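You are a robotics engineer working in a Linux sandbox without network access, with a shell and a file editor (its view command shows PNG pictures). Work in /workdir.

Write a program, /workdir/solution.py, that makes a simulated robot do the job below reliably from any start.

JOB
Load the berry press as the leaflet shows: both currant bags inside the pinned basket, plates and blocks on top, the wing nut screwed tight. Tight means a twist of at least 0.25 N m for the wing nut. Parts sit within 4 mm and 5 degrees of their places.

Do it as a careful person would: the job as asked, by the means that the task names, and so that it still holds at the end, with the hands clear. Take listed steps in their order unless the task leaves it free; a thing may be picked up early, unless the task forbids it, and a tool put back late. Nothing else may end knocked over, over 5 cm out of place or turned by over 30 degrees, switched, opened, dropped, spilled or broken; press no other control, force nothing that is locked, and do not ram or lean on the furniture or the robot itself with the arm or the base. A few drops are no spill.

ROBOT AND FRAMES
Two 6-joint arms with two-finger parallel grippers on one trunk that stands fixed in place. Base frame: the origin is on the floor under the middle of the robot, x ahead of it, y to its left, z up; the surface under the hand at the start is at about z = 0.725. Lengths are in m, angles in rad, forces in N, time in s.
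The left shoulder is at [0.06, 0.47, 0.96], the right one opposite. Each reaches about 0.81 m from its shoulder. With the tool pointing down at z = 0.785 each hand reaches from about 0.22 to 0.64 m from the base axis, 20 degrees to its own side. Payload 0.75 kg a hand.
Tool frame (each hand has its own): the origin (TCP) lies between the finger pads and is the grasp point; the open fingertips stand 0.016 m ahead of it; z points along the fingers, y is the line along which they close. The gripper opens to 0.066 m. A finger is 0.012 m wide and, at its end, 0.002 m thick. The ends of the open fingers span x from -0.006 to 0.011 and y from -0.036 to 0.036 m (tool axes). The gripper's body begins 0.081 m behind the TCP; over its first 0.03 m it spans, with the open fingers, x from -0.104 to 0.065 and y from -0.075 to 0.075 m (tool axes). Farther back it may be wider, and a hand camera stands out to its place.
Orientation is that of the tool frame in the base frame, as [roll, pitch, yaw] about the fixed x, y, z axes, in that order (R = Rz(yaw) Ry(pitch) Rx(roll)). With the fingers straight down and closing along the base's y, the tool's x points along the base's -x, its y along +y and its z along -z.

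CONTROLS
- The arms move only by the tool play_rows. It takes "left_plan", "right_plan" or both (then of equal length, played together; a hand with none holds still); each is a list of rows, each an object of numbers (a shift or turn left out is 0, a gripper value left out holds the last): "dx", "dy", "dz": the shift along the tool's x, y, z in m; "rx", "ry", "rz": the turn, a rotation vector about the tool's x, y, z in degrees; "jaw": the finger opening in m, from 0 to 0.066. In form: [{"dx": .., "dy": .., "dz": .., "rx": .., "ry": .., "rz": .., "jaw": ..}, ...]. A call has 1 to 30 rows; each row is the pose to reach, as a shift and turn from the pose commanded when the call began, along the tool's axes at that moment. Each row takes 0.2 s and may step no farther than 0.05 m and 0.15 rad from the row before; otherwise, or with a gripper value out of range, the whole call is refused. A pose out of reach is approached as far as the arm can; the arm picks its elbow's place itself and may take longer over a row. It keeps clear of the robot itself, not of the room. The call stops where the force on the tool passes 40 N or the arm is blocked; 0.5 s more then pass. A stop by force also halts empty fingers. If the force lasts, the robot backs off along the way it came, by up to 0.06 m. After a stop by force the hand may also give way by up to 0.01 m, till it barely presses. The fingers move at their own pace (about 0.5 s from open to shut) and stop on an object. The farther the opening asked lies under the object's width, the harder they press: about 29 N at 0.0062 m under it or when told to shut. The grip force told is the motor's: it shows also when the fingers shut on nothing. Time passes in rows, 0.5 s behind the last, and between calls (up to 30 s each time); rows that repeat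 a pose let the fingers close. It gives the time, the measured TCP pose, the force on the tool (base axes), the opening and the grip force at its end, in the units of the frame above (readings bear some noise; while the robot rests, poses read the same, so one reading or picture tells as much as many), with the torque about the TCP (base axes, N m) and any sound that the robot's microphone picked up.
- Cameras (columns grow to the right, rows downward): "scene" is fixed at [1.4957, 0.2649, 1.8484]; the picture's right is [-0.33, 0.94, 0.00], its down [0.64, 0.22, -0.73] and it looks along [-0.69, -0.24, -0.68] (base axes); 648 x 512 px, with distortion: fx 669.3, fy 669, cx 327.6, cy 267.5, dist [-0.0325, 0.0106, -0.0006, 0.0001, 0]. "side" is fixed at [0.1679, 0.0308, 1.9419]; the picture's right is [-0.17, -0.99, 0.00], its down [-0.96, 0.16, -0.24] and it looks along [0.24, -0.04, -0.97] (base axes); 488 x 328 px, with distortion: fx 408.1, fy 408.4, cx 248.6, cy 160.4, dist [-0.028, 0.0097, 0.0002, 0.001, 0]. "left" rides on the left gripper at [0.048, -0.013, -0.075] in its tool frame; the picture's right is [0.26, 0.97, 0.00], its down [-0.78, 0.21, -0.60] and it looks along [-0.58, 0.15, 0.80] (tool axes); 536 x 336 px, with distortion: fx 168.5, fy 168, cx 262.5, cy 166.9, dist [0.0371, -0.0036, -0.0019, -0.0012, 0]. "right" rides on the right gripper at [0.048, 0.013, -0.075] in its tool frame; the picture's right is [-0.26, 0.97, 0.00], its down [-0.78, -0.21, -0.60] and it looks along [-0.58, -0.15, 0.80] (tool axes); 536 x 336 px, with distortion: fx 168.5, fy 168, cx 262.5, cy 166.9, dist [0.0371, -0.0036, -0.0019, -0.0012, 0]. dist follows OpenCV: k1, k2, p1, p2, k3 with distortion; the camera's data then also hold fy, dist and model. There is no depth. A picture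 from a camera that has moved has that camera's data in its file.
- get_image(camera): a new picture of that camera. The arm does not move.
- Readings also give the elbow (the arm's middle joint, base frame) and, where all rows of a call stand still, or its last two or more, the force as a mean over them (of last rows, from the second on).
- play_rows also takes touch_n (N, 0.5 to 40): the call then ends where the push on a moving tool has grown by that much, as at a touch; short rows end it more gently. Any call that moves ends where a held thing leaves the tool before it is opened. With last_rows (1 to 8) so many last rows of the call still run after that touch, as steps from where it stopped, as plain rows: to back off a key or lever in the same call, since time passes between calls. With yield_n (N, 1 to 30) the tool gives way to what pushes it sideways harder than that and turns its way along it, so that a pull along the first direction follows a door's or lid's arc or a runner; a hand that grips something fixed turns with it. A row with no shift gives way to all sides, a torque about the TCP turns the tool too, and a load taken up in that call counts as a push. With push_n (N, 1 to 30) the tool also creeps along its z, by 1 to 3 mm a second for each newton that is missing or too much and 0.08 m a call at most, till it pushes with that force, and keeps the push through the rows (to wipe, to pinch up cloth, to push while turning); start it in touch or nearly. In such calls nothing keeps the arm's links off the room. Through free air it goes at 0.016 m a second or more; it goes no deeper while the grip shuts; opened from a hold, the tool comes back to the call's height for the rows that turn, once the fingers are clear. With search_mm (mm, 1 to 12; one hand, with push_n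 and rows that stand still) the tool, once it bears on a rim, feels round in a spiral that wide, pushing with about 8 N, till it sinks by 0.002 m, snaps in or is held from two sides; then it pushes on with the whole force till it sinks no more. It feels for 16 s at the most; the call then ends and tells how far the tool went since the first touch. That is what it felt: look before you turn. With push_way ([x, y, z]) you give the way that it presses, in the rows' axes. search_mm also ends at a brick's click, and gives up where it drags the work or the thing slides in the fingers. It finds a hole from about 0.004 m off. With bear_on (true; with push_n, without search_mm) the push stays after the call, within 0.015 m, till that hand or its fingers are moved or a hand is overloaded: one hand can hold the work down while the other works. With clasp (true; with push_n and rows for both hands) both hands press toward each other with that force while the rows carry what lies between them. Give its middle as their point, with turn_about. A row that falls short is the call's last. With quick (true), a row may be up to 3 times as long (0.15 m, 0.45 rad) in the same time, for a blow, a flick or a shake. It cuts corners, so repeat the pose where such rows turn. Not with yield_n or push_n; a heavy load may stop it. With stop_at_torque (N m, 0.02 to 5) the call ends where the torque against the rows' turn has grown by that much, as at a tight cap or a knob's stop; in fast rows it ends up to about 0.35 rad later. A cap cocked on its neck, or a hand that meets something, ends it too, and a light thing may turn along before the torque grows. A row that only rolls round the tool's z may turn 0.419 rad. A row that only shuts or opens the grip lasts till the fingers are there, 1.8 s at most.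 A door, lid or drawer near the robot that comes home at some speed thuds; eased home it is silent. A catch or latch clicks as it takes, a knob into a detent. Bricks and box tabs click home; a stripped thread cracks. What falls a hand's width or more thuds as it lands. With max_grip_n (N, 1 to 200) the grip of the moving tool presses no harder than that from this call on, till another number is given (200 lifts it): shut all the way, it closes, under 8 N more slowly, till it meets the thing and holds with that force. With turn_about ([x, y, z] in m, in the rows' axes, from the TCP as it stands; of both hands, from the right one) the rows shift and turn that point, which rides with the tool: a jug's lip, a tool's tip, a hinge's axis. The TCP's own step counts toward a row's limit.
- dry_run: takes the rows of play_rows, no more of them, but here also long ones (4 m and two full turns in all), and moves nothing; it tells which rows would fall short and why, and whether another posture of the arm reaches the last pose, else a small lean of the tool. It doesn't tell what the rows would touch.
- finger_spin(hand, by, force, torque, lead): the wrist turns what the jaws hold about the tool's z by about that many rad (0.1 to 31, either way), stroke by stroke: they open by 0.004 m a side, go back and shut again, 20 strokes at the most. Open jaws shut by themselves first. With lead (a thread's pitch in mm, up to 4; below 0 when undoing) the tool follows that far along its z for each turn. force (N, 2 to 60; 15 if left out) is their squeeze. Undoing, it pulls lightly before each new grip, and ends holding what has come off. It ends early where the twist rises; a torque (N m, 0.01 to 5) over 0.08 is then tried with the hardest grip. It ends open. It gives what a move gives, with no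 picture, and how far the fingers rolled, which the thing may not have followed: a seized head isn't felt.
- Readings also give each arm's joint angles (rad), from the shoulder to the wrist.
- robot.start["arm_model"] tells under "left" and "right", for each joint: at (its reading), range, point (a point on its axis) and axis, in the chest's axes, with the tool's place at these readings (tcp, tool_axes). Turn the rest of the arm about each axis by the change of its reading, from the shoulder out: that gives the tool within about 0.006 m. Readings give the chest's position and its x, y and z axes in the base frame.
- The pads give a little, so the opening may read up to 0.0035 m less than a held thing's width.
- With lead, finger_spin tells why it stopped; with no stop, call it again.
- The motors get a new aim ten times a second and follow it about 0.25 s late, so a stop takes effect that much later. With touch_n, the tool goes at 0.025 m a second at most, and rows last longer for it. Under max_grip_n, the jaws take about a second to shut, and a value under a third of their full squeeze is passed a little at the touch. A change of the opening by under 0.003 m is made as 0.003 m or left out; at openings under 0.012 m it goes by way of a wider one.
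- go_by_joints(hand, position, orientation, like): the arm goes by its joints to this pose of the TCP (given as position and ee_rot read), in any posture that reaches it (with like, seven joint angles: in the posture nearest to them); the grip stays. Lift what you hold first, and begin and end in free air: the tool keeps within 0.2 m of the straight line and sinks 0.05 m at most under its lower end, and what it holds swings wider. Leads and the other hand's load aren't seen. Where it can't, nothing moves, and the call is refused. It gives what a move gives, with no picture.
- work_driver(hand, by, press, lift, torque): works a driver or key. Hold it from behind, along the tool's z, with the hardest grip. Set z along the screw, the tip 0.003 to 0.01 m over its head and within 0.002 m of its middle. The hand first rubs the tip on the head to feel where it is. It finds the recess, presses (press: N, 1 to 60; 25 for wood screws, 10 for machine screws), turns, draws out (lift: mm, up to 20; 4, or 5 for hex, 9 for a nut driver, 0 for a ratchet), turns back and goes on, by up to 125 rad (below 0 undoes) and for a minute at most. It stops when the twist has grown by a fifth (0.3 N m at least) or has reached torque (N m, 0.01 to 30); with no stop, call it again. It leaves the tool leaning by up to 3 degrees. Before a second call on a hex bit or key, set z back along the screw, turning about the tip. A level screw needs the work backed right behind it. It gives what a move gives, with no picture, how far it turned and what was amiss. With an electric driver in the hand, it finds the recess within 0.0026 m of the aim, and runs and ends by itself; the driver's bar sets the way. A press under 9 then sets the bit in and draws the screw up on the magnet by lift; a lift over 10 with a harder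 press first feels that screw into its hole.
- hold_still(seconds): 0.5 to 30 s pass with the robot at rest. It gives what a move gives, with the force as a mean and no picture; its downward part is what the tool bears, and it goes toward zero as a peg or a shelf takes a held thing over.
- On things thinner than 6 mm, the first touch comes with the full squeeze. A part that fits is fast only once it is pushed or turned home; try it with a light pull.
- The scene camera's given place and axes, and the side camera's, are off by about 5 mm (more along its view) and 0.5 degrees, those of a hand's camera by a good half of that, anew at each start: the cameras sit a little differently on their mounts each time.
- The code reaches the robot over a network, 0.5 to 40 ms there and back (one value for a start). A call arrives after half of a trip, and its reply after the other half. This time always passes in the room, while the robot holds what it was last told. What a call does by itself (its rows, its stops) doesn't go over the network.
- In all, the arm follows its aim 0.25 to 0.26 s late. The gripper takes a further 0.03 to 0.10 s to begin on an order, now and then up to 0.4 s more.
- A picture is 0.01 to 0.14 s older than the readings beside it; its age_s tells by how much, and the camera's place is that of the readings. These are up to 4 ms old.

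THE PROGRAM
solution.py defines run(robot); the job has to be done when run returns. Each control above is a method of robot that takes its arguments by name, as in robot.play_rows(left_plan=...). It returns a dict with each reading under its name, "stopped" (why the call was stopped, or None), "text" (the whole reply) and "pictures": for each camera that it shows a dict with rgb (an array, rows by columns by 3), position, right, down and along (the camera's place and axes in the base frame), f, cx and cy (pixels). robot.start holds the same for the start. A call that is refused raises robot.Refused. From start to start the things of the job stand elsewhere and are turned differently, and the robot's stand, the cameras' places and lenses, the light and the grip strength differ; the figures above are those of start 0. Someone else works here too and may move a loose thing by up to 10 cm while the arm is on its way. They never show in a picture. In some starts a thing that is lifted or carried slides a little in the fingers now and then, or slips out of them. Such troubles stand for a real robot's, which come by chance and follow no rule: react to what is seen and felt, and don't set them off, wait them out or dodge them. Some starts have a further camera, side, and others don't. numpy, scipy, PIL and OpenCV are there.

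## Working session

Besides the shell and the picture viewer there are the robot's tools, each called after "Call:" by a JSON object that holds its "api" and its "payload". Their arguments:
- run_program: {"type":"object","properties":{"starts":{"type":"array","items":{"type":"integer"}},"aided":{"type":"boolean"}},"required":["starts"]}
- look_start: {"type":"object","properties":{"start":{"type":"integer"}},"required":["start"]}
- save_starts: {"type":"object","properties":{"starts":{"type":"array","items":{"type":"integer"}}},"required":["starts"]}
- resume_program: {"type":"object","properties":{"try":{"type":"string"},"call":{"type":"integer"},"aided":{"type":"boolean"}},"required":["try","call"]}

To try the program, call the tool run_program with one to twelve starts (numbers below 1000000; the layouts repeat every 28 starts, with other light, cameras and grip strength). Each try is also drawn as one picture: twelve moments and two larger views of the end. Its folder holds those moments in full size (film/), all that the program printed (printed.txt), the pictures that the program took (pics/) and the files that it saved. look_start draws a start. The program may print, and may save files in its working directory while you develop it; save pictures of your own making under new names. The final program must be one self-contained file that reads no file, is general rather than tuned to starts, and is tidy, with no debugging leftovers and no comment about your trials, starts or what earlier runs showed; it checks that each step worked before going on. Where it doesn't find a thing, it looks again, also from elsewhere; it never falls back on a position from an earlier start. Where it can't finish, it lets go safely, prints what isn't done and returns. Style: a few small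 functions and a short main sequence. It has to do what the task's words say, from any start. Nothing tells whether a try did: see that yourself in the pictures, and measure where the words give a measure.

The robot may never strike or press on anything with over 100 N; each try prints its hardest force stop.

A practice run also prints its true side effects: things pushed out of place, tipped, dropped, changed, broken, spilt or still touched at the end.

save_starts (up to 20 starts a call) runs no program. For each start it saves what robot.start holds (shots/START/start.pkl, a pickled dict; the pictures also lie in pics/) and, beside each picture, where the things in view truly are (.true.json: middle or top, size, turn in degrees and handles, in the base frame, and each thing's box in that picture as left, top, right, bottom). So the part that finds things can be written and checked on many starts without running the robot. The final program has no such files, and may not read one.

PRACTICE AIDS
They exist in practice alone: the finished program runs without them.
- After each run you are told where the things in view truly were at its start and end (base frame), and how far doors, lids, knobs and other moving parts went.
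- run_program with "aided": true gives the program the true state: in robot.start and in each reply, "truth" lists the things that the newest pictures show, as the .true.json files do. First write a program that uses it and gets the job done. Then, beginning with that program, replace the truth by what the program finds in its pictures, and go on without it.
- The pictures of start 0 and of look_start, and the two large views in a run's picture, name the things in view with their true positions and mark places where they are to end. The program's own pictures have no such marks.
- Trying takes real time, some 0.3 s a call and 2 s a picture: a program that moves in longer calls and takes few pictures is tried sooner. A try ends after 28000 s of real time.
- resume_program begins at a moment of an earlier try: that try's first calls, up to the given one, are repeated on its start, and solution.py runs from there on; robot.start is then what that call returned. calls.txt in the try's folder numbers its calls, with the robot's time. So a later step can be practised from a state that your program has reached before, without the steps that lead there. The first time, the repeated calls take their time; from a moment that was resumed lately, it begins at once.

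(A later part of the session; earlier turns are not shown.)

```bash
cd /workdir; cat src/f_plan.py src/g_grasp.py src/h_move.py
```

```text
# ---------------------------------------------------------------- ways through the room

# Boxes round the hand in the tool frame: hand camera, rail, camera bracket, wrist.
HAND = Mesh.cover(MM * np.concatenate([box(28, 71, -30, 30, -92, -55), box(-41, 41, -79, 79, -116, -65),
                                       box(-119, -30, -27, 27, -142, -85), box(-45, 45, -41, 41, -240, -110)]), .012)
FINGER_SKIN = Mesh.cover(FINGERS[1].quads, .005)


def hand_points(opening):
    finger = FINGER_SKIN + [0, opening / 2, 0]
    return np.concatenate([HAND, finger, finger * [1, -1, 1]])


class Terrain:
    """The height of what stands on and round the table, seen from above."""

    CELL, CORNER = .0015, np.array([0, -.75])

    def __init__(self, world, without=()):
        self.heights, self.widened = np.full((700, 1000), TABLE - .003, "f4"), {}
        self.heights[:int(.18 / self.CELL)] = .835  # The robot's platform.
        self.heights[:, int(1.42 / self.CELL):] = 2  # The wall on the left.
        for thing in world.known():
            if thing not in without:
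                points = apply(thing.T, thing.mesh.skin)
                np.maximum.at(self.heights, self.cells(points), points[:, 2].astype("f4"))

    def cells(self, points):
        index = ((points[..., :2] - self.CORNER) / self.CELL).astype(int)
        return index[..., 0].clip(0, 699), index[..., 1].clip(0, 999)

    def room(self, tools, points, margin):
        """How far points of the hand, at these poses, stay above everything within a margin round them."""
        if margin not in self.widened:
            disk = cv2.getStructuringElement(cv2.MORPH_ELLIPSE, (2 * round(margin / self.CELL) + 1,) * 2)
            self.widened[margin] = cv2.dilate(self.heights, disk)
        points = apply(tools, points)
        return (points[..., 2] - self.widened[margin][self.cells(points)]).min(-1)


def route(world, arm, goal):
    """Tool poses that lead to the goal: straight up as far as need be, across, and straight down."""
    start, terrain = arm.true, Terrain(world, [arm.load])
    points = [hand_points(arm.jaw), hand_points(arm.width)] + ([apply(arm.in_hand, arm.load.mesh.cloud)] if arm.load else [])
    for height in np.arange(min(start[2, 3], goal[2, 3]), TABLE + .36, .02):
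        first, last = ends = [shift(z=max(height - T[2, 3], 0)) @ T for T in (start, goal)]
        a, b = arm.readings(np.array(ends))
        rows = max(np.abs(b - a).max() / .11, norm((last - first)[:3, 3]) / .035)
        across = [arm.reached(a + (b - a) * t) for t in eased(rows)]
        if terrain.room(np.array([first] + across), np.concatenate(points), .025).min() > .02:
            break
    return straight(start, first) + across + straight(last, goal)


def travel(world, arm, goal):
    for other in world.arms:
        if other is not arm and norm((other.true - home(other))[:3, 3]) > .05:
            other.follow(route(world, other, home(other)))
    arm.follow(route(world, arm, goal))


def home(arm):
    return shift(.28, .44 * arm.side, TABLE + .3) @ DOWN


def strain(arm, tools):
    """A cost for the arm's posture at tool poses; infinite out of reach."""
    margin = arm.margin(tools)
    return np.where(margin > .03, (1 - margin / .3).clip(0) ** 2, np.inf)


def view_of(world, point, distance, arms=None, yaw=0.0):
    """Takes the best placed arm to where its camera looks down on a point, turned by about yaw, and looks."""
    angles = DEG * np.array(list(product(range(-90, 91, 30), range(-40, 21, 10), range(-30, 31, 15))))
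    tools = np.tile(np.eye(4), (len(angles), 1, 1))
    tools[:, :3, :3] = Rotation.from_euler("ZYX", angles + [yaw, 0, 0]).as_matrix()
    tools = pose(point) @ tools @ DOWN @ shift(x=-.01, z=-distance)
    costs = (angles ** 2 * [.3, 3, 3]).sum(1) + (.03 - Terrain(world).room(tools, hand_points(OPEN), .025)).clip(0) * 1e3
    arms = arms or world.arms
    costs = np.array([costs + strain(arm, tools) for arm in arms])
    which, k = np.unravel_index(costs.argmin(), costs.shape)
    if costs[which, k] > 10:
        return view_of(world, point, distance + .04, arms, yaw) if distance < .35 else None
    arms[which].jaw = OPEN
    travel(world, arms[which], tools[k])
    return arms[which]


# ---------------------------------------------------------------- grasps

# tool is a pose in the thing's frame. Rough grasps serve only to shift a thing on the table.
Grasp = namedtuple("Grasp", "tool width cost rough")
Option = namedtuple("Option", "cost arm grasp where spare")
Move = namedtuple("Move", "cost thing arm grasp spare where seat")
NO_MOVE, RELAY_COST = Move(np.inf, *[None] * 6), 1.5


def grasps(width, contacts, leans=range(-45, 46, 5), skews=(0,), rough=False):
    """Contacts are x, y, z (mm), the turn of the closing line from the thing's y (degrees), and a cost."""
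    return [Grasp(pose(np.array(point) * MM) @ turn(z=(yaw + flip) * DEG) @ DOWN @ turn(y=lean * DEG)
                  @ turn(x=skew * DEG) @ pose(-PAD), width * MM, cost + (skew / 12) ** 2, rough or skew != 0)
            for *point, yaw, cost in contacts for flip in (0, 180) for lean in leans for skew in skews]


def on_arc(radius, height, angles, cost):
    return [(-radius * np.sin(a * DEG), radius * np.cos(a * DEG), height, a, (a / cost) ** 2) for a in angles]


SKEWED = dict(leans=range(-40, 41, 20), skews=(-24, -16, -8, 8, 16, 24))
HALF_GRASPS = grasps(8, on_arc(61, 86, np.arange(-3, 4) * 15.2, 35))
GRASPS = dict(
    bag=grasps(43, [(x, 31 - x * x / 220, 55, -x / 2, (x / 20) ** 2) for x in range(-24, 25, 6)])
    + grasps(43, [(0, 31, 52, 0, 0)], **SKEWED),
    black=HALF_GRASPS,
    green=HALF_GRASPS,
    plate=grasps(14, [(x, 29, 22, 0, (x / 30) ** 2) for x in range(-30, 31, 6)])
    + grasps(18, [(0, 29, 35, 90, 1)], rough=True) + grasps(14, [(0, 29, 25, 0, 0)], **SKEWED),
    block=grasps(22, [(0, y, 17, 90, (y / 30) ** 2) for y in range(-30, 31, 6)])
    + grasps(22, [(0, 0, 17, 90, 0)], **SKEWED),
    nut=grasps(31, [(0, 0, 25, a, (a / 60) ** 2) for a in (-30, -15, 0, 15, 30)])
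    + grasps(31, [(0, 0, 27, 0, 0)], **SKEWED),
    pin=grasps(16, [(0, 0, 52, 90, 0)], [0, -15, -30, -45, -49, -53, -57, -61, -65])
    + grasps(16, [(0, 0, 51, 90, 0)], [*range(-130, -49, 10), *range(50, 131, 10)], range(-18, 19, 6), True)
    + grasps(6, [(0, 0, z, 90, 1) for z in (22, 32)], [*range(-120, -59, 15), *range(60, 121, 15)], rough=True))
# A long part should not stick out of the camera's picture.
GRASPS["block"] = [g._replace(cost=g.cost + (max(inv(g.tool)[0, 3] - .012, 0) / .012) ** 2) for g in GRASPS["block"]]
SPARE, TIGHT_SPARE = 16 * MM, 5 * MM


def posture_cost(arm, tools):
    return strain(arm, tools) + .5 * (np.arccos(-tools[..., 2, 2].clip(-1, 1)) / (40 * DEG)) ** 2


def crowding(terrain, tools, opening):
    """A cost for how near the hand comes to things on its way down to tool poses."""
    points = hand_points(opening)
    return np.select([terrain.room(tools, points, margin) < least for margin, least in
                      ((.0015, 0), (.003, .001), (.0045, .002), (.0075, .003))], [np.inf, 1.5, .6, .2], 0)


def options(world, thing, poses, taking, usable=None):
    """The ways to take a thing from these poses, or to seat it at them; the cheapest first."""
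    terrain, found = Terrain(world, [thing]), []
    usable = [g for g in usable or GRASPS[thing.kind] if taking or not g.rough]
    for width, group in groupby(usable, attrgetter("width")):
        group = list(group)
        for T, arm, spare in product(poses, world.arms, (SPARE, SPARE / 2) if taking else (TIGHT_SPARE,)):
            tools = T @ np.array([g.tool for g in group])
            costs = posture_cost(arm, tools) + strain(arm, shift(z=.04) @ tools) + .8 * (spare == SPARE / 2)
            within = np.flatnonzero(costs < np.inf)
            costs[within] += crowding(terrain, tools[within], width + spare)
            found += [Option(cost + g.cost / 2, arm, g, T, spare) for cost, g in zip(costs, group) if cost < np.inf]
    return sorted(found, key=attrgetter("cost"))


def free_spots(world, thing, keep_out):
    """Poses of rest on the table with room all round."""
    others = np.concatenate([keep_out] + [apply(t.T, t.mesh.cloud)[:, :2] for t in world.known() if t is not thing])
    tree, rest, grid = cKDTree(others), resting(thing.kind), table_grid(.03)[..., :2].reshape(-1, 2)
    poses = np.array([flat(*spot, yaw * DEG) @ rest for spot in grid[tree.query(grid)[0] > .03] for yaw in range(0, 360, 20)])
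    points = apply(poses, thing.mesh.cloud[::len(thing.mesh.cloud) // 80])[..., :2]
    low, high = world.extent
    inside = ((points > low) & (points < high)).all((1, 2))
    return poses[inside][tree.query(points[inside], distance_upper_bound=.02)[0].min(1) > .02]


def stopover(world, thing, picks, places=(), keep_out=np.empty((0, 2))):
    """The best move to a free spot of the table from which one of the places can be served."""
    legs = [varied(ends, resting(thing.kind)) for ends in ((picks, places) if places else (picks,))]
    spots, terrain = free_spots(world, thing, keep_out), Terrain(world, [thing])
    if not all(legs) or not len(spots):
        return NO_MOVE
    costs = [np.array([o.cost + posture_cost(o.arm, spots @ o.grasp.tool) for o in ends]) for ends in legs]
    total = sum(c.min(0) for c in costs) + 3 * norm(spots[:, :2, 3] - thing.T[:2, 3], axis=1)
    moves = [NO_MOVE]
    for k in np.argsort(total)[:200]:
        ends = [ends[c[:, k].argmin()] for ends, c in zip(legs, costs)]
        extra = sum(crowding(terrain, spots[k] @ o.grasp.tool, o.grasp.width + SPARE) for o in ends)
        moves.append(Move(total[k] + extra, thing, ends[0].arm, ends[0].grasp, ends[0].spare, spots[k], None))
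    return min(moves, key=attrgetter("cost"))


def varied(found, rest):
    """The best few options of each arm that keep the hand over the table for a thing at rest, each grasp once."""
    best = {(o.arm, id(o.grasp)): o for o in found[::-1]}.values()
    ranked = sorted((o for o in best if apply(rest @ o.grasp.tool, HAND)[:, 2].min() > 0), key=attrgetter("cost"))
    return [o for arm in {o.arm for o in ranked} for o in [o for o in ranked if o.arm is arm][:10]]


def plan(world, thing, seats):
    """The best next move of a thing toward one of the seats, each given as a function that tells its pose."""
    poses = [seat() for seat in seats]
    picks, places = options(world, thing, [thing.T], True), options(world, thing, poses, False)
    if not picks or not places:
        return NO_MOVE
    taking, seat_of = {(o.arm, id(o.grasp)): o for o in picks[::-1]}, dict(zip(map(id, poses), seats))
    moves = [NO_MOVE] + [Move(pick.cost + o.cost, thing, o.arm, o.grasp, pick.spare, o.where, seat_of[id(o.where)])
                         for o in places if (pick := taking.get((o.arm, id(o.grasp))))]
    if min(move.cost for move in moves) > picks[0].cost + places[0].cost + RELAY_COST:
        move = stopover(world, thing, picks, places)
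        moves.append(move._replace(cost=move.cost + RELAY_COST))
    return min(moves, key=attrgetter("cost"))


# ---------------------------------------------------------------- finding and carrying

SURVEY = ((.47, .03), (.27, .06), (.27, .38), (.42, .36), (.56, .38), (.7, .4), (.64, .14))
# The way into a seat, in mm: heights over the seat and distances kept from the spindle. The points in the air
# also tell how well to hit them; at the later ones the part may catch.
HALF_IN = ((62, 0), (40, 0), (16, 2), (-3, 2), (-2, -1))
WAYS_IN = dict(bag=(((90, 14, 6), (28, 3, 3), (13, 1, 1.5)), ((-2, 0),)),
               black=(((108, 3, 5), (82, 0, 1.5)), HALF_IN),
               green=(((110, 5, 4), (82, 0, 1.5)), HALF_IN),
               pin=(((62, 0, 3), (46, 0, 1.2)), ((33, 0), (18, 0), (-3, 0))),
               plate=(((62, 12, 5), (43, 2, 3), (33, 0, 1.2)), ((21, 0), (9, 0), (-4, 0))),
               block=(((38, 10, 5), (21, 1, 3), (11, 0, 1.2)), ((-3, 0),)),
               nut=(((28, 0, 3), (12, 0, 1)), ((-3, 0),)))
ONTO_TABLE = (((30, 0, 9), (10, 0, 6)), ((-2, 0),))


def look_at(world, point, distance, arms=None, anew=(), yaw=0.0):
    arm = view_of(world, np.array(point), distance, arms, yaw)
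    if arm:
        world.look(arm, anew)


def survey(world):
    for arm in world.arms:
        arm.jump(home(arm))
    for arm, (x, y) in product(world.arms, SURVEY):
        look_at(world, (x, y * arm.side, TABLE), .3, [arm])
    search(world)
    points = np.concatenate([apply(t.T, t.mesh.cloud)[:, :2] for t in world.known() if t.loose])
    world.extent = points.min(0), points.max(0)


def search(world):
    """Looks about until all places are known: first where something is suspected, then all over the table."""
    spots, seen = [(x, y, TABLE) for y in (.1, .3, .5, -.1, -.3, -.5) for x in (.25, .37, .49, .61, .73)], []
    while wanted := {t.kind for t in world.missing() if t.loose}:
        hints = [hint for hint in world.hints if hint.kind in wanted and not world.taken(hint.spot)
                 and all(norm(hint.spot - spot) > .03 for spot in seen)]
        if hints and len(seen) < 15:
            seen.append(max(hints, key=attrgetter("weight")).spot)
            look_at(world, seen[-1], .2)
        elif spots:
            look_at(world, spots.pop(0), .25, yaw=.6 * (-1) ** len(spots))
        else:
            raise Trouble("not found: " + ", ".join(sorted(wanted)))
    world.hints.clear()


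def inspect(world, thing):
    """Looks at a thing from near by, and makes sure of its pose."""
    look_at(world, thing.middle, .11 + thing.mesh.radius, anew=[thing])
    search(world)


def take(world, move):
    arm, thing, grasp = move.arm, move.thing, move.grasp
    arm.jaw = min(grasp.width + move.spare, OPEN)
    start = thing.T
    travel(world, arm, shift(z=.05) @ start @ grasp.tool)
    for height in (.018, 0):
        world.look(arm)
        if thing.T is None or (thing.fit or 0) < .6 * GOOD_FIT[thing.kind] or norm(gap(thing.T, start)[:3]) > .012:
            raise Trouble(f"the {thing.kind} is not where it was")
        arm.line(shift(z=height) @ thing.T @ grasp.tool, free=height > 0)
    if norm(gap(arm.true, thing.T @ grasp.tool)[:3]) > .006:
        raise Trouble(f"the fingers did not get round the {thing.kind}")
    arm.grip(0)
    if not -.007 < arm.width - grasp.width < .005:
        raise Trouble(f"the {thing.kind} is not well between the fingers")
    arm.load, arm.in_hand, arm.imprint, thing.loose = thing, inv(arm.true) @ thing.T, None, True


def lower(world, arm, goal, way):
    """Leads the load down to its goal, watching it, and wiggles it where it catches. Tells whether it got down."""
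    mesh, press, (over, inside) = arm.load.mesh, world.known("press")[0], way

    def tool(height, out):
        away = (apply(goal(), mesh.middle[None])[0] - press.T[:3, 3]) * [1, 1, 0]
        return pose(away / (norm(away) + 1e-9) * out * MM) @ shift(z=height * MM) @ goal() @ inv(arm.in_hand)

    def miss(*point):
        return (apply(arm.true @ arm.in_hand, mesh.foot) - apply(tool(*point) @ arm.in_hand, mesh.foot)) / MM

    travel(world, arm, tool(*over[0][:2]))
    world.look(arm)
    for *point, tolerance in over:
        for attempt in range(5):
            if norm(miss(*point) * [1, 1, .3], axis=1).max() < tolerance * (1 + attempt / 4):
                break
            arm.line(tool(*point), .012)
            world.look(arm)
    for height, out in inside:
        for reach in (0, 1.5, 2.5, 3.5)[:3 + (height > 0)]:
            arm.follow(straight(arm.true, tool(height, out), .01) + wiggle(tool(height, out), reach), free=False)
            world.look(arm)
            if miss(max(height, 0), out)[:, 2].max() < 4 + (height > 0):
                break
        else:
            return miss(0, 0)[:, 2].mean() < 6
    return True


def let_go(world, arm):
    """Opens the fingers as far as there is room, and draws the hand up."""
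    thing, terrain = arm.load, Terrain(world, [arm.load])
    arm.load = None
    openings = [o for o in arm.width + MM * np.array([22, 17, 13, 10]) if terrain.room(arm.true, hand_points(o), .002) > 0]
    arm.grip(max(openings + [arm.width + .008, .014]))
    if thing:
        world.loosen(thing, thing.T, spread(1.5, 2))
    arm.line(shift(z=.05) @ arm.true, free=False)


def carry(world, move):
    """Takes a thing and sets it down, in its seat or on the table."""
    take(world, move)
    move.arm.line(shift(z=.03) @ move.arm.true)
    world.look(move.arm)
    goal, way = (move.seat, WAYS_IN[move.thing.kind]) if move.seat else (lambda: move.where, ONTO_TABLE)
    if not lower(world, move.arm, goal, way):
        raise Trouble(f"the {move.thing.kind} does not go down into its place")
    move.thing.loose = move.seat is None
    let_go(world, move.arm)
    world.look(move.arm)


def recover(world):
    """After trouble: sets a load that is still held down on the table, and clears the hands."""
    for arm in world.arms:
        thing = arm.load
        if thing and arm.width < .002:
            world.hints.append(Hint(2, thing.kind, np.r_[thing.middle[:2], TABLE]))
            thing.T = arm.load = None
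        elif thing:
            held = Option(0, arm, Grasp(inv(arm.in_hand), arm.width, 0, True), None, TIGHT_SPARE)
            spot = stopover(world, thing, [held]).where
            if spot is not None:
                lower(world, arm, lambda: spot, ONTO_TABLE)
        if arm.true[2, 3] < TABLE + .25:
            let_go(world, arm)
        arm.load = None
```

```bash
cd /workdir; cat src/i_job.py src/k_run.py src/y_truth.py src/z_dbg.py; cat mk.sh lg lg.py; ls dev
```

```text
# ---------------------------------------------------------------- the job

FLOOR, BAG_TOP, THREAD = TABLE + 33.6 * MM, TABLE + 106 * MM, TABLE + 168.4 * MM
SIDES = dict(bag=(0, 1), black=(0,), green=(1,), pin=(0, 1), plate=(0, 1), block=(0, 1), nut=(0,))
SNUG, TIGHT = .2, .5  # Readings in N m, with an allowance for the friction in the wrist.
TURNS = dict(pin=range(0, 360, 20), block=(0, 180), nut=range(0, 360, 20))


def seat(world, kind, side, degrees=0):
    """Where a part belongs, going by the parts that are in place. Side 1 is the spout's."""
    placed, press, sign = world.placed, world.known("press")[0].T, 1 - 2 * side

    def point(name, x=0, y=0, z=0):
        return apply(placed[name].T, MM * np.array([[x, y, z]]))[0]

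    if kind in ("bag", "black", "green"):
        T = flat(*press[:2, 3], heading(press) + side * np.pi, FLOOR)
    elif kind == "pin":
        eye = (point(("black", 0), 77 * sign, z=84) + 2 * point(("green", 1), -77 * sign, z=98)) / 3
        T = flat(*eye[:2], heading(press), FLOOR + 57.7 * MM)
    elif kind == "plate":
        half = (("black", 0), ("green", 1))[side]
        T = flat(*point(half, y=.3, z=90)[:2], heading(placed[half].T), BAG_TOP)
    elif kind == "block":
        a, b = point(("plate", 0), 21 * sign, 29, 27.6), point(("plate", 1), -21 * sign, 29, 27.6)
        T = flat(*(a + b)[:2] / 2, np.arctan2(b[0] - a[0], a[1] - b[1]), (a + b)[2] / 2)
    else:
        T = flat(*press[:2, 3], heading(press), THREAD)
    return T @ turn(z=degrees * DEG)


def badly_seated(world, kind, side):
    thing, goal = world.placed[kind, side], seat(world, kind, side)
    turns = [heading(thing.T) - heading(goal)] if kind in ("pin", "nut") else (0, np.pi)
    misses = [apply(thing.T, thing.mesh.foot) - apply(goal @ turn(z=angle), thing.mesh.foot) for angle in turns]
    return min(norm(miss, axis=1).max() for miss in misses) > dict(bag=6, block=3.5).get(kind, 5) * MM


def look_over(world, arm):
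    """Looks at the parts on the press from two sides."""
    for thing in world.placed.values():
        world.loosen(thing, thing.T, spread(1, 1))
    for yaw in (-.8, .8):
        look_at(world, world.known("press")[0].T[:3, 3] + [0, 0, .12], .13, [arm], yaw=yaw)


def review(world, arm, kinds):
    """Strikes parts of these kinds off the list of those in place, where they sit badly and can be taken again."""
    look_over(world, arm)
    for (kind, side), thing in list(world.placed.items()):
        if kind in kinds and thing.seatings < 3 and badly_seated(world, kind, side):
            if plan(world, thing, seats(world, kind, [side])).thing:
                print(f"The {kind} sits badly and is taken again.")
                del world.placed[kind, side]


def seats(world, kind, sides):
    return [partial(seat, world, kind, side, degrees) for side in sides for degrees in TURNS.get(kind, (0,))]


def install(world):
    """Brings the next part into its place, or to where it can be taken there. Tells whether all parts are in."""
    search(world)
    empty = [(kind, side) for kind in SIDES for side in SIDES[kind] if (kind, side) not in world.placed]
    if not empty:
        return True
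    kind = empty[0][0]
    free = seats(world, kind, [side for other, side in empty if other == kind])
    thing = min((t for t in world.known(kind) if t not in world.placed.values()),
                key=lambda t: (t.loose, plan(world, t, free).cost))
    inspect(world, thing)
    move = plan(world, thing, free)
    if move.thing is None:
        raise Trouble(f"no way to bring the {kind} to its place")
    carry(world, move)
    if move.seat:
        world.placed[kind, move.seat.args[2]] = thing
        thing.seatings += 1
        review(world, move.arm, (kind, "bag"))
    return False


def fork(arm, nut, yaw, height=0.0):
    """The tool's pose with the open fingers astride the nut's hub, leaning as far as the arm's reach demands."""
    x, y, _ = nut.T[:3, 3] - arm.shoulder
    lean = max(1 - .55 / norm((x, y)), 0) / arm.hand
    return pose(nut.T[:3, 3] + [0, 0, .02 + height]) @ turn(lean * y, -lean * x) @ turn(z=yaw) @ DOWN @ pose(-PAD)


def twist(arm, nut, yaw, end):
    """Turns the fork from one heading to another, and in small steps once the nut resists. Tells whether it is tight."""
    try:
        arm.follow([fork(arm, nut, a) for a in np.arange(yaw, end, -5 * DEG)], False, stop_at_torque=SNUG)
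    except Trouble:
        end += (heading(arm.true @ DOWN) - end + .2) % (2 * np.pi) - .2
    for k, yaw in enumerate(np.arange(end, end - 40 * DEG, -2 * DEG)):
        arm.follow([fork(arm, nut, yaw)], False)
        torque = arm.reply[arm.name + "_ft_torque"][2]
        if torque > TIGHT or torque < SNUG and k > 1 or arm.margin(arm.true) < .05:
            break
    return torque > TIGHT


def screw(world):
    """Turns the nut on by half a turn: the open fingers push its wings round. Tells whether it is tight."""
    nut = world.placed["nut", 0]
    arm = min(world.arms, key=lambda arm: norm((nut.T[:3, 3] - arm.shoulder)[:2]))
    spin, yaw = min(((arm.joints(fork(arm, nut, yaw))[5] + 2.7) % (2 * np.pi) - 2.7, yaw)
                    for yaw in heading(nut.T) + np.array([0, np.pi]))
    arm.jaw = .05
    travel(world, arm, fork(arm, nut, yaw, .033))
    world.look(arm)
    arm.line(fork(arm, nut, yaw), free=False)
    if arm.true[2, 3] > fork(arm, nut, yaw)[2, 3] + .008:
        nut.T = nut.T @ turn(z=90 * DEG)
        raise Trouble("the fingers did not get down between the nut's wings")
    tight = twist(arm, nut, yaw, yaw + spin - 2.4)
    yaw = heading(arm.true @ DOWN)
    nut.T = flat(*nut.T[:2, 3], yaw + 59 * DEG, nut.T[2, 3] - .8 * MM)
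    world.loosen(nut, nut.T, spread((0, 0, 1), (0, 0, 3)))
    arm.follow(straight(arm.true, fork(arm, nut, yaw + .5)) + straight(fork(arm, nut, yaw + .5), fork(arm, nut, yaw + .5, .033)), False)
    world.look(arm)
    return tight


def persist(world, step, limit):
    """Repeats a step until it tells that it is through, clearing the hands after each trouble."""
    for _ in range(limit):
        try:
            if step(world):
                return
        except Trouble as trouble:
            print("Trying again:", trouble)
            recover(world)
    raise Trouble(f"gave up on the step '{step.__name__}'")


def in_the_way(world, spot):
    """The things that the press would meet on its way to a spot, and points that cover this way."""
    press = world.known("press")[0]
    outline = apply(press.T, press.mesh.cloud[::25])[:, :2]
    swept = np.concatenate([outline + (spot - press.T[:2, 3]) * t for t in np.linspace(.2, 1, 6)])
    tree = cKDTree(swept)
    return [t for t in world.known() if t is not press
            and tree.query(apply(t.T, t.mesh.cloud[::5])[:, :2], distance_upper_bound=.02)[0].min() < .014], swept


def best_spot(world):
    """Where the press should stand for both arms to work on it, weighed against the effort of getting it there."""
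    here = world.known("press")[0].T[:2, 3]

    def cost(spot):
        far = np.array([norm(spot - arm.shoulder[:2]) for arm in world.arms])
        effort = 0
        if spot is not here:
            blockers = in_the_way(world, spot)[0]
            effort = .7 + 4 * norm(spot - here) + sum(1 if t.kind in GRASPS else np.inf for t in blockers)
        return (((far - .58).clip(0) / .045) ** 2).sum() + (max(far.min() - .575, 0) / .02) ** 2 + effort

    nearest = max(world.extent[0][0] + .065, .37)
    return min([here] + [np.array([nearest + x, y]) for x in np.arange(0, .12, .02) for y in np.arange(-.1, .09, .02)], key=cost)


def drag(world, press, spot):
    """Pinches the tray's rim and pulls the press along the table."""
    way = inv(press.T)[:2, :2] @ (spot - press.T[:2, 3])
    angle = np.arctan2(-way[0], way[1]) / DEG
    rim = [(x, y, z, a, ((a - angle) / 8) ** 2) for x, y, z, a, _ in on_arc(98, 43, angle + np.arange(-15, 16, 5), 1)]
    picks = options(world, press, [press.T], True, grasps(4, rim, range(-40, 41, 10), (-16, -8, 0, 8, 16)))
    ahead = shift(*spot - press.T[:2, 3]) @ press.T
    pick = min(picks, key=lambda o: o.cost + posture_cost(o.arm, ahead @ o.grasp.tool), default=None)
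    if pick is None:
        raise Trouble("the press is out of reach")
    arm = pick.arm
    take(world, Move(0, press, arm, pick.grasp, pick.spare, None, None))
    height, arm.load, lead = arm.true[2, 3], None, 0
    for _ in range(25):
        before, rest = press.T, spot - press.T[:2, 3]
        if norm(rest) < .012 or arm.width < .0005:
            break
        goal = shift(*rest / norm(rest) * (min(norm(rest), .02) + lead), height - arm.true[2, 3]) @ arm.true
        start = arm.true
        arm.line(goal, .01, free=False)
        lead = min(norm((goal - arm.true)[:2, 3]), .04)
        press.T = shift(*(arm.true - start)[:2, 3]) @ before
        world.loosen(press, press.T, spread((4, 4, 0), (0, 0, 5)))
        world.look(arm)
    arm.line(arm.true, free=False)
    let_go(world, arm)


def hemmed_in(world, spot):
    """The parts that could not be taken any more once the basket stands at a spot."""
    later, yaw = copy(world), heading(world.known("press")[0].T)
    later.things = press, black, green = [copy(t) for t in world.known("press", "black", "green")]
    press.T, black.T, green.T = flat(*spot, yaw), flat(*spot, yaw, FLOOR), flat(*spot, yaw + np.pi, FLOOR)
    return [t for t in world.known("pin", "plate", "block", "nut")
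            if norm(t.middle[:2] - spot) < .2 and not options(later, t, [t.T], True)]


def put_aside(world, thing, keep_out):
    inspect(world, thing)
    move = stopover(world, thing, options(world, thing, [thing.T], True), keep_out=keep_out)
    if move.thing is None:
        raise Trouble(f"no room to put the {thing.kind} aside")
    carry(world, move)


def fetch_press(world):
    """One step toward having the press where both arms reach it. Tells whether it is there."""
    search(world)
    press = world.known("press")[0]
    inspect(world, press)
    spot = best_spot(world)
    there = norm(spot - press.T[:2, 3]) < .02
    blockers, swept = in_the_way(world, spot)
    blockers = ([] if there else blockers) + hemmed_in(world, spot)
    if blockers:
        put_aside(world, blockers[0], np.r_[swept, spot + 1.3 * (swept[-len(swept) // 6:] - spot)])
    elif not there:
        drag(world, press, spot)
    return there and not blockers


def job(world):
    survey(world)
    persist(world, fetch_press, 10)
    persist(world, install, 40)
    persist(world, screw, 24)
    look_over(world, world.arms[0])
    for kind, side in world.placed:
        if kind != "nut" and badly_seated(world, kind, side):
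            print(f"Not sure that the {kind} sits well.")
    if world.placed["nut", 0].T[2, 3] > THREAD - 7 * MM:
        print("Not done: the nut is tight, but not down on the blocks.")


def run(robot):
    world = World(robot, [Arm(robot, name) for name in ("left", "right")])
    try:
        job(world)
    except (Trouble, robot.Refused) as trouble:
        print("Not done:", trouble)
        recover(world)
    for arm in world.arms:
        travel(world, arm, home(arm))


NAME={'berry press':'press','black-banded basket half':'black','green-banded basket half':'green','currant bag':'bag','pressing plate':'plate','pressing block':'block','locking pin':'pin','wing nut':'nut','pin holder':'holder','leaflet':'leaflet'}
def true_pose(t):
    k=NAME[t['name']]; yaw=t['yaw']*DEG
    if k=='pin': return flat(*t['centre'][:2],yaw,t['centre'][2])@turn(x=t.get('tilt',0)*DEG)@shift(z=-.031)
    if k=='leaflet': return flat(*t['centre'][:2],yaw+np.pi/2)@shift(x=-.094)
    return flat(*t['centre'][:2],yaw,t['centre'][2]-t['size'][2]/2)@shift(y=-dict(press=-.0095,black=.027,green=.027,plate=.031,bag=.0315).get(k,0))
def true_things(truth):
    if isinstance(truth,dict): truth=truth.get('things',[])
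    return [(NAME[t['name']],true_pose(t),t) for t in truth if t['name'] in NAME]
def overlay(view,bodies,z=2,want=None):
    im=cv2.resize((view.rgb[...,::-1]*120).clip(0,255).astype('u1'),None,fx=z,fy=z,interpolation=cv2.INTER_CUBIC)
    r=Render(view,bodies)
    for k in (range(len(bodies)) if want is None else want):
        for u in r.edges(k,3).uv: cv2.circle(im,tuple(int(x) for x in (u+.5)*z),1 if z>2.5 else 0,(0,255,0),-1)
    return im


# ================= development harness (not part of the final program)
import pickle, os, time, json, traceback, builtins
np.set_printoptions(suppress=True,precision=2,linewidth=200)
class D: calls=0; n=0; truth=None; pic=None; t0=time.time(); log=None
def L(*a):
    D.log=D.log or open('log.txt','a'); builtins.print(*a,file=D.log,flush=True)
def print(*a): L('PRINT',*a); builtins.print(f'[{D.n}]',*a)
class Spy:
    def __init__(s,r): s.r=r; s.start=r.start; s.Refused=r.Refused
    def __getattr__(s,k):
        f=getattr(s.r,k)
        def g(**kw):
            o=f(**kw); D.calls+=1
            if k=='get_image': D.truth=o.get('truth'); D.pic=o['pictures'][kw['camera']]
            elif o.get('stopped'): L('STOP',k,o['stopped'])
            if k!='get_image' and any(w in o.get('text','').lower() for w in('thud','click','crack','sound')): L('SOUND',[l for l in o['text'].split('\n') if any(w in l.lower() for w in('thud','click','crack','sound'))])
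            return o
        return g
def f6(e): return '('+' '.join(f'{x:.1f}' for x in e/spread(1,1))+')'
def terr(t):
    c=[gap(t.T,P) for k,P,_ in true_things(D.truth or []) if k==t.kind]
    return min(c,key=lambda e:norm(e[:3])) if c else None
_look=World.look
def look(self,arm,anew=()):
    pre=dict(state=freeze(self),arm=arm.name,anew=[self.things.index(t) for t in anew])
    v=_look(self,arm,anew); D.n+=1; os.makedirs('dbg',exist_ok=True)
    pre.update(pic=D.pic,truth=D.truth); pickle.dump(pre,open(f'dbg/{D.n:03d}.pkl','wb'))
    cv2.imwrite(f'dbg/{D.n:03d}.jpg',overlay(v,self.bodies(arm,self.known()),2)[:620])
    s=' '.join(f"{'*' if t is arm.load else ''}{t.kind[:3]}:{t.fit:.2f}" for t in self.known() if t.fit is not None and (t.clear or t is arm.load or norm((t.middle-arm.true[:3,3])[:2])<.08))
    L(f'{D.n:3d} c{D.calls} {time.time()-D.t0:.0f}s {arm.name[0]}',((arm.true[:3,3]-[0,0,TABLE])*1000).round().astype(int),f'w{arm.width*1000:.1f}',s,
      *(['hand',f6(gap(arm.in_hand,D.hand0))] if arm.load and hasattr(D,'hand0') else []),*(['goal',f6(gap(arm.load.T,D.goal()))] if arm.load and getattr(D,'goal',None) else []))
    return v
World.look=look
def freeze(w):
    return dict(P=w.P.copy(),hints=[tuple(h) for h in w.hints],extent=w.extent,placed={k:w.things.index(t) for k,t in w.placed.items()},calls=D.calls,n=D.n,
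      things=[{k:copy(v) for k,v in vars(t).items() if k!='mesh'} for t in w.things],
      arms=[{k:(w.things.index(v) if k=='load' and v else copy(v)) for k,v in vars(a).items() if k not in('robot','reply')} for a in w.arms])
def thaw(w,s):
    w.P,w.extent,w.hints=s['P'],s['extent'],[Hint(*h) for h in s['hints']]; w.placed={k:w.things[i] for k,i in s['placed'].items()}
    for t,d in zip(w.things,s['things']): vars(t).update(d)
    for a,d in zip(w.arms,s['arms']):
        vars(a).update(d); a.load=None if d['load'] is None else w.things[d['load']]
def traced(name,say=None,save=False):
    f=globals().get(name)
    def g(*a,**k):
        if save: pickle.dump(freeze(a[0]),open(f'state_{D.calls}.pkl','wb'))
        L('>>',name,f'c{D.calls}',say(*a,**k) if say else ''); return f(*a,**k)
    g.__name__=name
    if f: globals()[name]=g
def say_move(w,m):
    D.hand0=inv(m.grasp.tool); D.goal=None; t=m.thing.T@m.grasp.tool
    return f"{m.thing.kind} {m.arm.name} cost {m.cost:.1f} seat {m.seat and m.seat.args[2:]} contact {apply(m.grasp.tool,PAD[None])[0]*1000} toolz {m.grasp.tool[:3,2].round(2).tolist()} spare {m.spare} rough {m.grasp.rough}"
def say_lower(w,a,goal,way): D.goal=goal; return ''
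def report(w):
    P=[T for k,T,_ in true_things(D.truth or []) if k=='press']
    return ' '.join(f'{k[0]}{k[1]}:'+(f6(gap(inv(P[0])@min([T for kk,T,_ in true_things(D.truth) if kk==t.kind],key=lambda T:norm((T-t.T)[:3,3])),inv(w.things[0].T)@t.T)) if P and terr(t) is not None else '')+'est'+f6(gap(inv(w.things[0].T)@t.T,np.eye(4))) for k,t in list(w.placed.items())[-1:])
traced('install',None,True); traced('fetch_press',None,True); traced('screw',None,True); traced('review'); traced('take',say_move); traced('lower',say_lower); traced('let_go'); traced('drag',lambda w,p,s:(s*1000,p.T[:2,3]*1000)); traced('recover')
_twist=twist
def twist(arm,nut,yaw,end):
    f=arm.follow
    def g(*a,**k):
        try: f(*a,**k)
        finally: L('   yaw %.0f j6 %.2f'%(heading(arm.true@DOWN)/DEG,arm.joints(arm.read)[5]),'tq',arm.reply[arm.name+'_ft_torque'][2],'z %.1f'%((arm.true[2,3]-nut.T[2,3])*1e3))
    arm.follow=g
    try: return _twist(arm,nut,yaw,end)
    finally: del arm.follow; L('   nut',f6(gap(nut.T,shift(z=TABLE))),[(t['centre'],t['yaw']) for k,T,t in true_things(D.truth or []) if k=='nut'])
_bad=badly_seated
def badly_seated(w,kind,side):
    t=w.placed[kind,side]; r=_bad(w,kind,side); P=[T for k,T,_ in true_things(D.truth or []) if k=='press']; tr=[(T,tt) for k,T,tt in true_things(D.truth or []) if k==kind]
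    s=''
    if P and tr:
        T,tt=min(tr,key=lambda T:norm(apply(T[0],t.mesh.middle[None])[0]-t.middle)); s='true'+f6(gap(inv(P[0])@T,np.eye(4)))+f" tilt {tt.get('tilt')}"
    L('   seat',kind,side,'BAD' if r else 'ok','est'+f6(gap(inv(w.things[0].T)@t.T,np.eye(4))),s); return r
_run,_survey=run,survey
RESUME=None
def survey(w):
    if RESUME:
        s=pickle.load(open(RESUME,'rb')); thaw(w,s); D.calls,D.n=s['calls'],s['n']
        for a in w.arms: a.note(w.robot.start) if a.name+'_position' in w.robot.start else None
    else: _survey(w); L('survey',*[t.kind+f6(terr(t)) for t in w.known() if terr(t) is not None])
def run(robot):
    try: _run(Spy(robot))
    except Exception: print(traceback.format_exc()[-900:])
    L('END',f'{time.time()-D.t0:.0f}s')
#!/bin/bash
# mk.sh [state.pkl] [extra.py]: development build
cd /workdir; cat src/[a-k]_*.py src/y_truth.py src/z_dbg.py > solution.py
[ -n "$1" ] && echo "RESUME='/workdir/$1'" >> solution.py
[ -n "$2" ] && cat $2 >> solution.py
python -m py_compile solution.py
#!/bin/bash
# lg RUN FROM TO : compact log between look numbers
awk -v a=$2 -v b=$3 '/^ *[0-9]+ c[0-9]/{n=$1} n>=a && n<=b' /workdir/runs/$1/log.txt | sed -E 's/ c[0-9]+ [0-9]+s//; s/  +/ /g; s/0\.([0-9][0-9])( |$)/.\1\2/g' | { if [ -z "$4" ]; then sed -E 's/ (pre|bla|gre|bag|pla|blo|nut|pin|hol|lea):\.?[0-9.]+//g'; else cat; fi; } | cut -c1-${W:-170}
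import pickle,numpy as np,cv2
from mont import mont
def load(run): return pickle.load(open(f'runs/{run}/log.pkl','rb'))
def views(run):
    out=[];last=None
    for n,k,o,cmd,t in load(run):
        if 'left_position' in o: last=o
        if n=='get_image': out.append(dict(cam=k['camera'],pic=o['pictures'][k['camera']],target=o.get('target'),read=last,truth=o.get('truth'),run=run))
    return out
def bgr(v): return v['pic']['rgb'][...,::-1].copy()
ba.py
ba_finger.py
cols.py
ed.py
err.py
errs.pkl
fin.py
inhand.py
init_views.py
inst.pkl
lay.py
lib.py
m.py
models0.py
params.json
plot.py
rep.py
show.py
t1.py
t2.py
t3.py
t_bias.py
t_det.py
t_err.py
t_err2.py
t_lag.py
t_plan.py
t_seq.py
t_x.py
views.pkl
vis0.py
```

```bash
cd /workdir; ./lg 021_start118 112 140; echo ....; ./lg 021_start118 252 275; for r in 112 113 114 115 117 118 119; do echo $r; grep -E "^   (nut|yaw)" runs/021_start$r/log.txt | tail -5; done
```

```text
112 l [319 211 170] w66.0
>> take c276 pin left cost 3.0 seat None contact [ 0. 0. 51.] toolz [-0.0, -1.0, -0.0] spare 0.016 rough True
113 l [313 211 71] w31.9
114 l [313 211 38] w31.9
115 l [310 214 48] w14.5 *pin:.38 hand (-0.7 -0.1 -0.1 0.1 -0.2 0.3)
>> lower c284 
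116 l [406 212 48] w14.5 *pin:.44 hand (-0.7 -0.1 -0.1 0.1 -0.2 0.3) goal (-1.8 1.0 28.8 0.5 -0.2 0.4)
117 l [407 210 29] w14.5 *pin:.43 hand (-0.7 -0.2 -0.1 0.1 -0.2 0.3) goal (-1.1 -0.3 9.9 -0.2 0.2 -0.1)
118 l [408 211 19] w14.5 *pin:.45 hand (-0.7 -0.2 -0.1 0.1 -0.2 0.3) goal (0.7 0.4 -0.4 -0.2 -0.1 0.2)
>> let_go c291 
119 l [408 211 66] w36.4
>> install c294 
120 l [421 211 168] w65.5
>> take c297 pin left cost 1.5 seat (1, 340) contact [ 0. 0. 52.] toolz [-0.0, -0.8, -0.6] spare 0.016 rough False
121 l [422 211 63] w31.5
122 l [421 211 31] w31.5
123 l [423 210 40] w14.3 *pin:.30 hand (-0.7 1.0 1.2 0.2 -0.2 -0.4)
>> lower c305 
PRINT Trying again: the left arm was stopped: it fell short
>> recover c307 
>> lower c307 
124 l [419 209 42] w14.3 *pin:.31 hand (-0.7 1.0 1.2 0.1 -0.2 -0.4) goal (-1.6 2.6 27.2 0.3 0.4 -0.2)
125 l [419 208 26] w14.3 *pin:.32 hand (-0.7 1.0 1.2 0.1 -0.2 -0.4) goal (-1.0 1.0 10.2 0.3 0.2 -0.1)
126 l [420 206 15] w14.3 *pin:.32 hand (-0.7 1.0 1.2 0.1 -0.2 -0.4) goal (-0.1 -0.2 -0.4 0.1 0.1 -0.1)
>> let_go c313 
>> install c315 
127 l [419 211 171] w66.0
>> take c317 pin left cost 1.5 seat (1, 340) contact [ 0. 0. 52.] toolz [-0.0, -0.8, -0.6] spare 0.016 rough False
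128 l [421 209 65] w31.9
129 l [420 208 33] w31.9
130 l [420 207 42] w14.3 *pin:.34 hand (-0.6 -0.2 1.4 -0.0 -0.2 -0.2)
>> lower c325 
PRINT Trying again: the left arm was stopped: it fell short
>> recover c327 
>> lower c327 
131 l [421 208 46] w14.3 *pin:.34 hand (-0.6 -0.2 1.4 -0.0 -0.2 -0.2) goal (0.3 0.2 30.4 -0.2 0.1 -0.2)
132 l [420 209 25] w14.3 *pin:.38 hand (-0.6 -0.2 1.4 -0.0 -0.2 -0.2) goal (-0.4 1.3 9.5 -0.0 0.2 -0.3)
133 l [421 209 15] w14.3 *pin:.38 hand (-0.6 -0.2 1.4 -0.0 -0.2 -0.2) goal (0.3 0.6 -0.2 0.1 0.2 -0.2)
>> let_go c333 
>> install c335 
134 l [420 211 171] w66.0
>> take c337 pin left cost 1.5 seat (1, 340) contact [ 0. 0. 52.] toolz [-0.0, -0.8, -0.6] spare 0.016 rough False
135 l [422 211 64] w31.9
136 l [421 211 33] w31.9
137 l [419 211 42] w14.3 *pin:.37 hand (-0.5 -0.5 1.4 -0.2 0.0 -0.1)
>> lower c345 
PRINT Trying again: the left arm was stopped: it fell short
>> recover c347 
>> lower c347 
138 l [421 209 46] w14.3 *pin:.38 hand (-0.5 -0.5 1.4 -0.2 0.0 -0.1) goal (0.3 -0.2 29.7 -0.2 -0.0 -0.0)
139 l [422 209 15] w14.3 *pin:.38 hand (-0.5 -0.5 1.4 -0.2 0.0 -0.1) goal (0.6 0.2 -0.5 0.0 -0.0 -0.1)
>> let_go c351 
>> install c353 
140 l [421 211 170] w66.0
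>> take c355 pin left cost 1.5 seat (1, 340) contact [ 0. 0. 52.] toolz [-0.0, -0.8, -0.6] spare 0.016 rough False
....
252 l [421 207 16] w14.3 *pin:.33 hand (-1.2 1.4 2.1 -0.0 -0.6 -0.2) goal (0.2 0.1 -0.3 -0.0 -0.0 -0.1)
>> let_go c685 
>> install c687 
253 l [420 211 171] w66.0
>> take c689 pin left cost 1.5 seat (1, 340) contact [ 0. 0. 52.] toolz [-0.0, -0.8, -0.6] spare 0.016 rough False
254 l [421 208 64] w31.9
255 l [420 208 32] w31.9
256 l [420 208 44] w14.3 *pin:.31 hand (-0.7 1.3 2.5 -0.0 -0.4 -0.2)
>> lower c697 
PRINT Trying again: the left arm was stopped: it fell short
>> recover c699 
>> lower c699 
257 l [421 207 46] w14.3 *pin:.32 hand (-0.7 1.3 2.5 -0.0 -0.4 -0.2) goal (0.1 0.3 29.7 0.3 0.0 -0.0)
258 l [422 206 16] w14.3 *pin:.40 hand (-0.7 1.3 2.5 -0.0 -0.4 -0.2) goal (0.4 -0.5 -0.5 0.2 -0.1 -0.0)
>> let_go c703 
>> install c705 
259 l [420 210 170] w66.0
>> take c707 pin left cost 1.5 seat (1, 340) contact [ 0. 0. 52.] toolz [-0.0, -0.8, -0.6] spare 0.016 rough False
260 l [422 207 64] w31.9
261 l [421 207 32] w31.9
262 l [421 208 44] w14.3 *pin:.33 hand (-0.8 0.7 3.0 -0.1 -0.7 -0.2)
>> lower c715 
PRINT Trying again: the left arm was stopped: it fell short
>> recover c717 
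>> lower c717 
263 l [422 207 46] w14.3 *pin:.33 hand (-0.8 0.7 3.0 -0.1 -0.7 -0.2) goal (0.9 -0.8 29.5 -0.1 -0.2 0.3)
264 l [422 208 16] w14.3 *pin:.35 hand (-0.8 0.7 3.0 -0.1 -0.7 -0.2) goal (0.1 0.3 -0.8 -0.1 -0.4 0.1)
>> let_go c721 
>> install c723 
265 l [421 211 171] w66.0
>> take c725 pin left cost 1.6 seat (1, 340) contact [ 0. 0. 52.] toolz [-0.0, -0.84, -0.54] spare 0.016 rough False
266 l [419 210 64] w31.9
267 l [421 209 33] w31.9
268 l [422 209 44] w14.3 *pin:.32 hand (-0.6 1.3 1.7 -0.1 -0.1 -0.2)
>> lower c733 
269 l [ 345 -136 216] w14.3 *pin:.56 hand (-0.6 1.3 1.7 -0.1 -0.1 -0.2) goal (-2.3 -1.7 63.0 -0.5 0.5 0.0)
270 l [ 346 -135 199] w14.3 *pin:.51 hand (-0.6 1.3 1.7 -0.1 -0.1 -0.2) goal (-0.8 0.0 46.1 0.0 0.2 -0.2)
271 l [ 348 -134 188] w14.3 *pin:.45 hand (-0.6 1.3 1.7 -0.1 -0.1 -0.2) goal (0.6 0.2 35.5 -0.1 0.1 -0.2)
272 l [ 348 -135 172] w14.3 *pin:.39 hand (-0.6 1.3 1.7 -0.1 -0.1 -0.2) goal (1.2 -0.2 19.5 -0.1 0.0 0.1)
273 l [ 347 -134 154] w14.3 *pin:.39 hand (-0.6 1.3 1.7 -0.1 -0.1 -0.2) goal (1.3 0.0 1.2 -0.1 -0.3 -0.1)
>> let_go c744 
274 l [ 347 -133 204] w36.3
>> review c747 
275 l [340 -36 249] w66.0
112
   yaw -90 j6 2.43 tq 0.08 z 29.2
   nut (425.1 -27.4 159.3 0.0 0.1 -33.1) [([0.425, -0.027, 0.903], -34.0)]
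   yaw 16 j6 0.58 tq 0.11 z 30.7
   yaw 16 j6 0.57 tq 1.09 z 30.3
   nut (425.0 -27.4 158.6 0.1 0.0 -34.0) [([0.425, -0.027, 0.902], 144.0)]
113
   nut (384.1 -30.6 159.6 0.0 0.0 -31.4) [([0.377, -0.031, 0.903], 146.0)]
   yaw 37 j6 0.40 tq 0.05 z 30.0
   yaw 38 j6 0.39 tq 0.03 z 29.3
   yaw 37 j6 0.40 tq 0.51 z 29.3
   nut (384.1 -30.6 158.8 0.0 0.0 -29.0) [([0.377, -0.031, 0.902], -29.0)]
114
   yaw 2 j6 0.85 tq 0.05 z 28.2
   yaw 2 j6 0.85 tq -0.04 z 29.2
   yaw 0 j6 0.87 tq 0.16 z 32.7
   yaw -0 j6 0.88 tq 0.69 z 32.6
   nut (367.6 -70.7 160.1 0.0 -0.0 -31.2) [([0.37, -0.07, 0.903], -32.0)]
115
   yaw 12 j6 -1.21 tq 0.03 z 26.4
   yaw 12 j6 -1.21 tq -0.05 z 27.8
   yaw 11 j6 -1.18 tq 0.12 z 28.3
   yaw 9 j6 -1.16 tq 0.56 z 29.7
   nut (395.2 7.4 158.4 0.0 -0.0 -108.8) [([0.396, 0.006, 0.902], -109.0)]
117
   yaw 5 j6 0.87 tq 0.08 z 31.4
   yaw 3 j6 0.91 tq 0.11 z 32.7
   yaw 1 j6 0.93 tq 0.2 z 32.5
   yaw 1 j6 0.94 tq 0.62 z 32.4
   nut (357.4 -16.5 159.2 0.0 -0.0 -26.8) [([0.358, -0.015, 0.903], -27.0)]
118
   yaw -2 j6 1.01 tq 0.06 z 28.6
   yaw -2 j6 1.00 tq 0.03 z 27.9
   yaw -3 j6 1.02 tq 0.41 z 28.9
   yaw -3 j6 1.02 tq 0.68 z 29.2
   nut (368.2 -60.1 158.1 0.0 0.0 57.1) [([0.372, -0.06, 0.902], -124.0)]
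119
   nut (401.2 11.1 158.1 0.0 0.0 -107.4) [([0.403, 0.012, 0.902], 73.0)]
   yaw 12 j6 -1.12 tq 0.05 z 26.8
   yaw 12 j6 -1.13 tq 0.21 z 29.3
   yaw 11 j6 -1.11 tq 0.88 z 30.9
   nut (401.0 11.0 157.7 -0.0 0.0 71.7) [([0.403, 0.012, 0.902], 72.0)]
```

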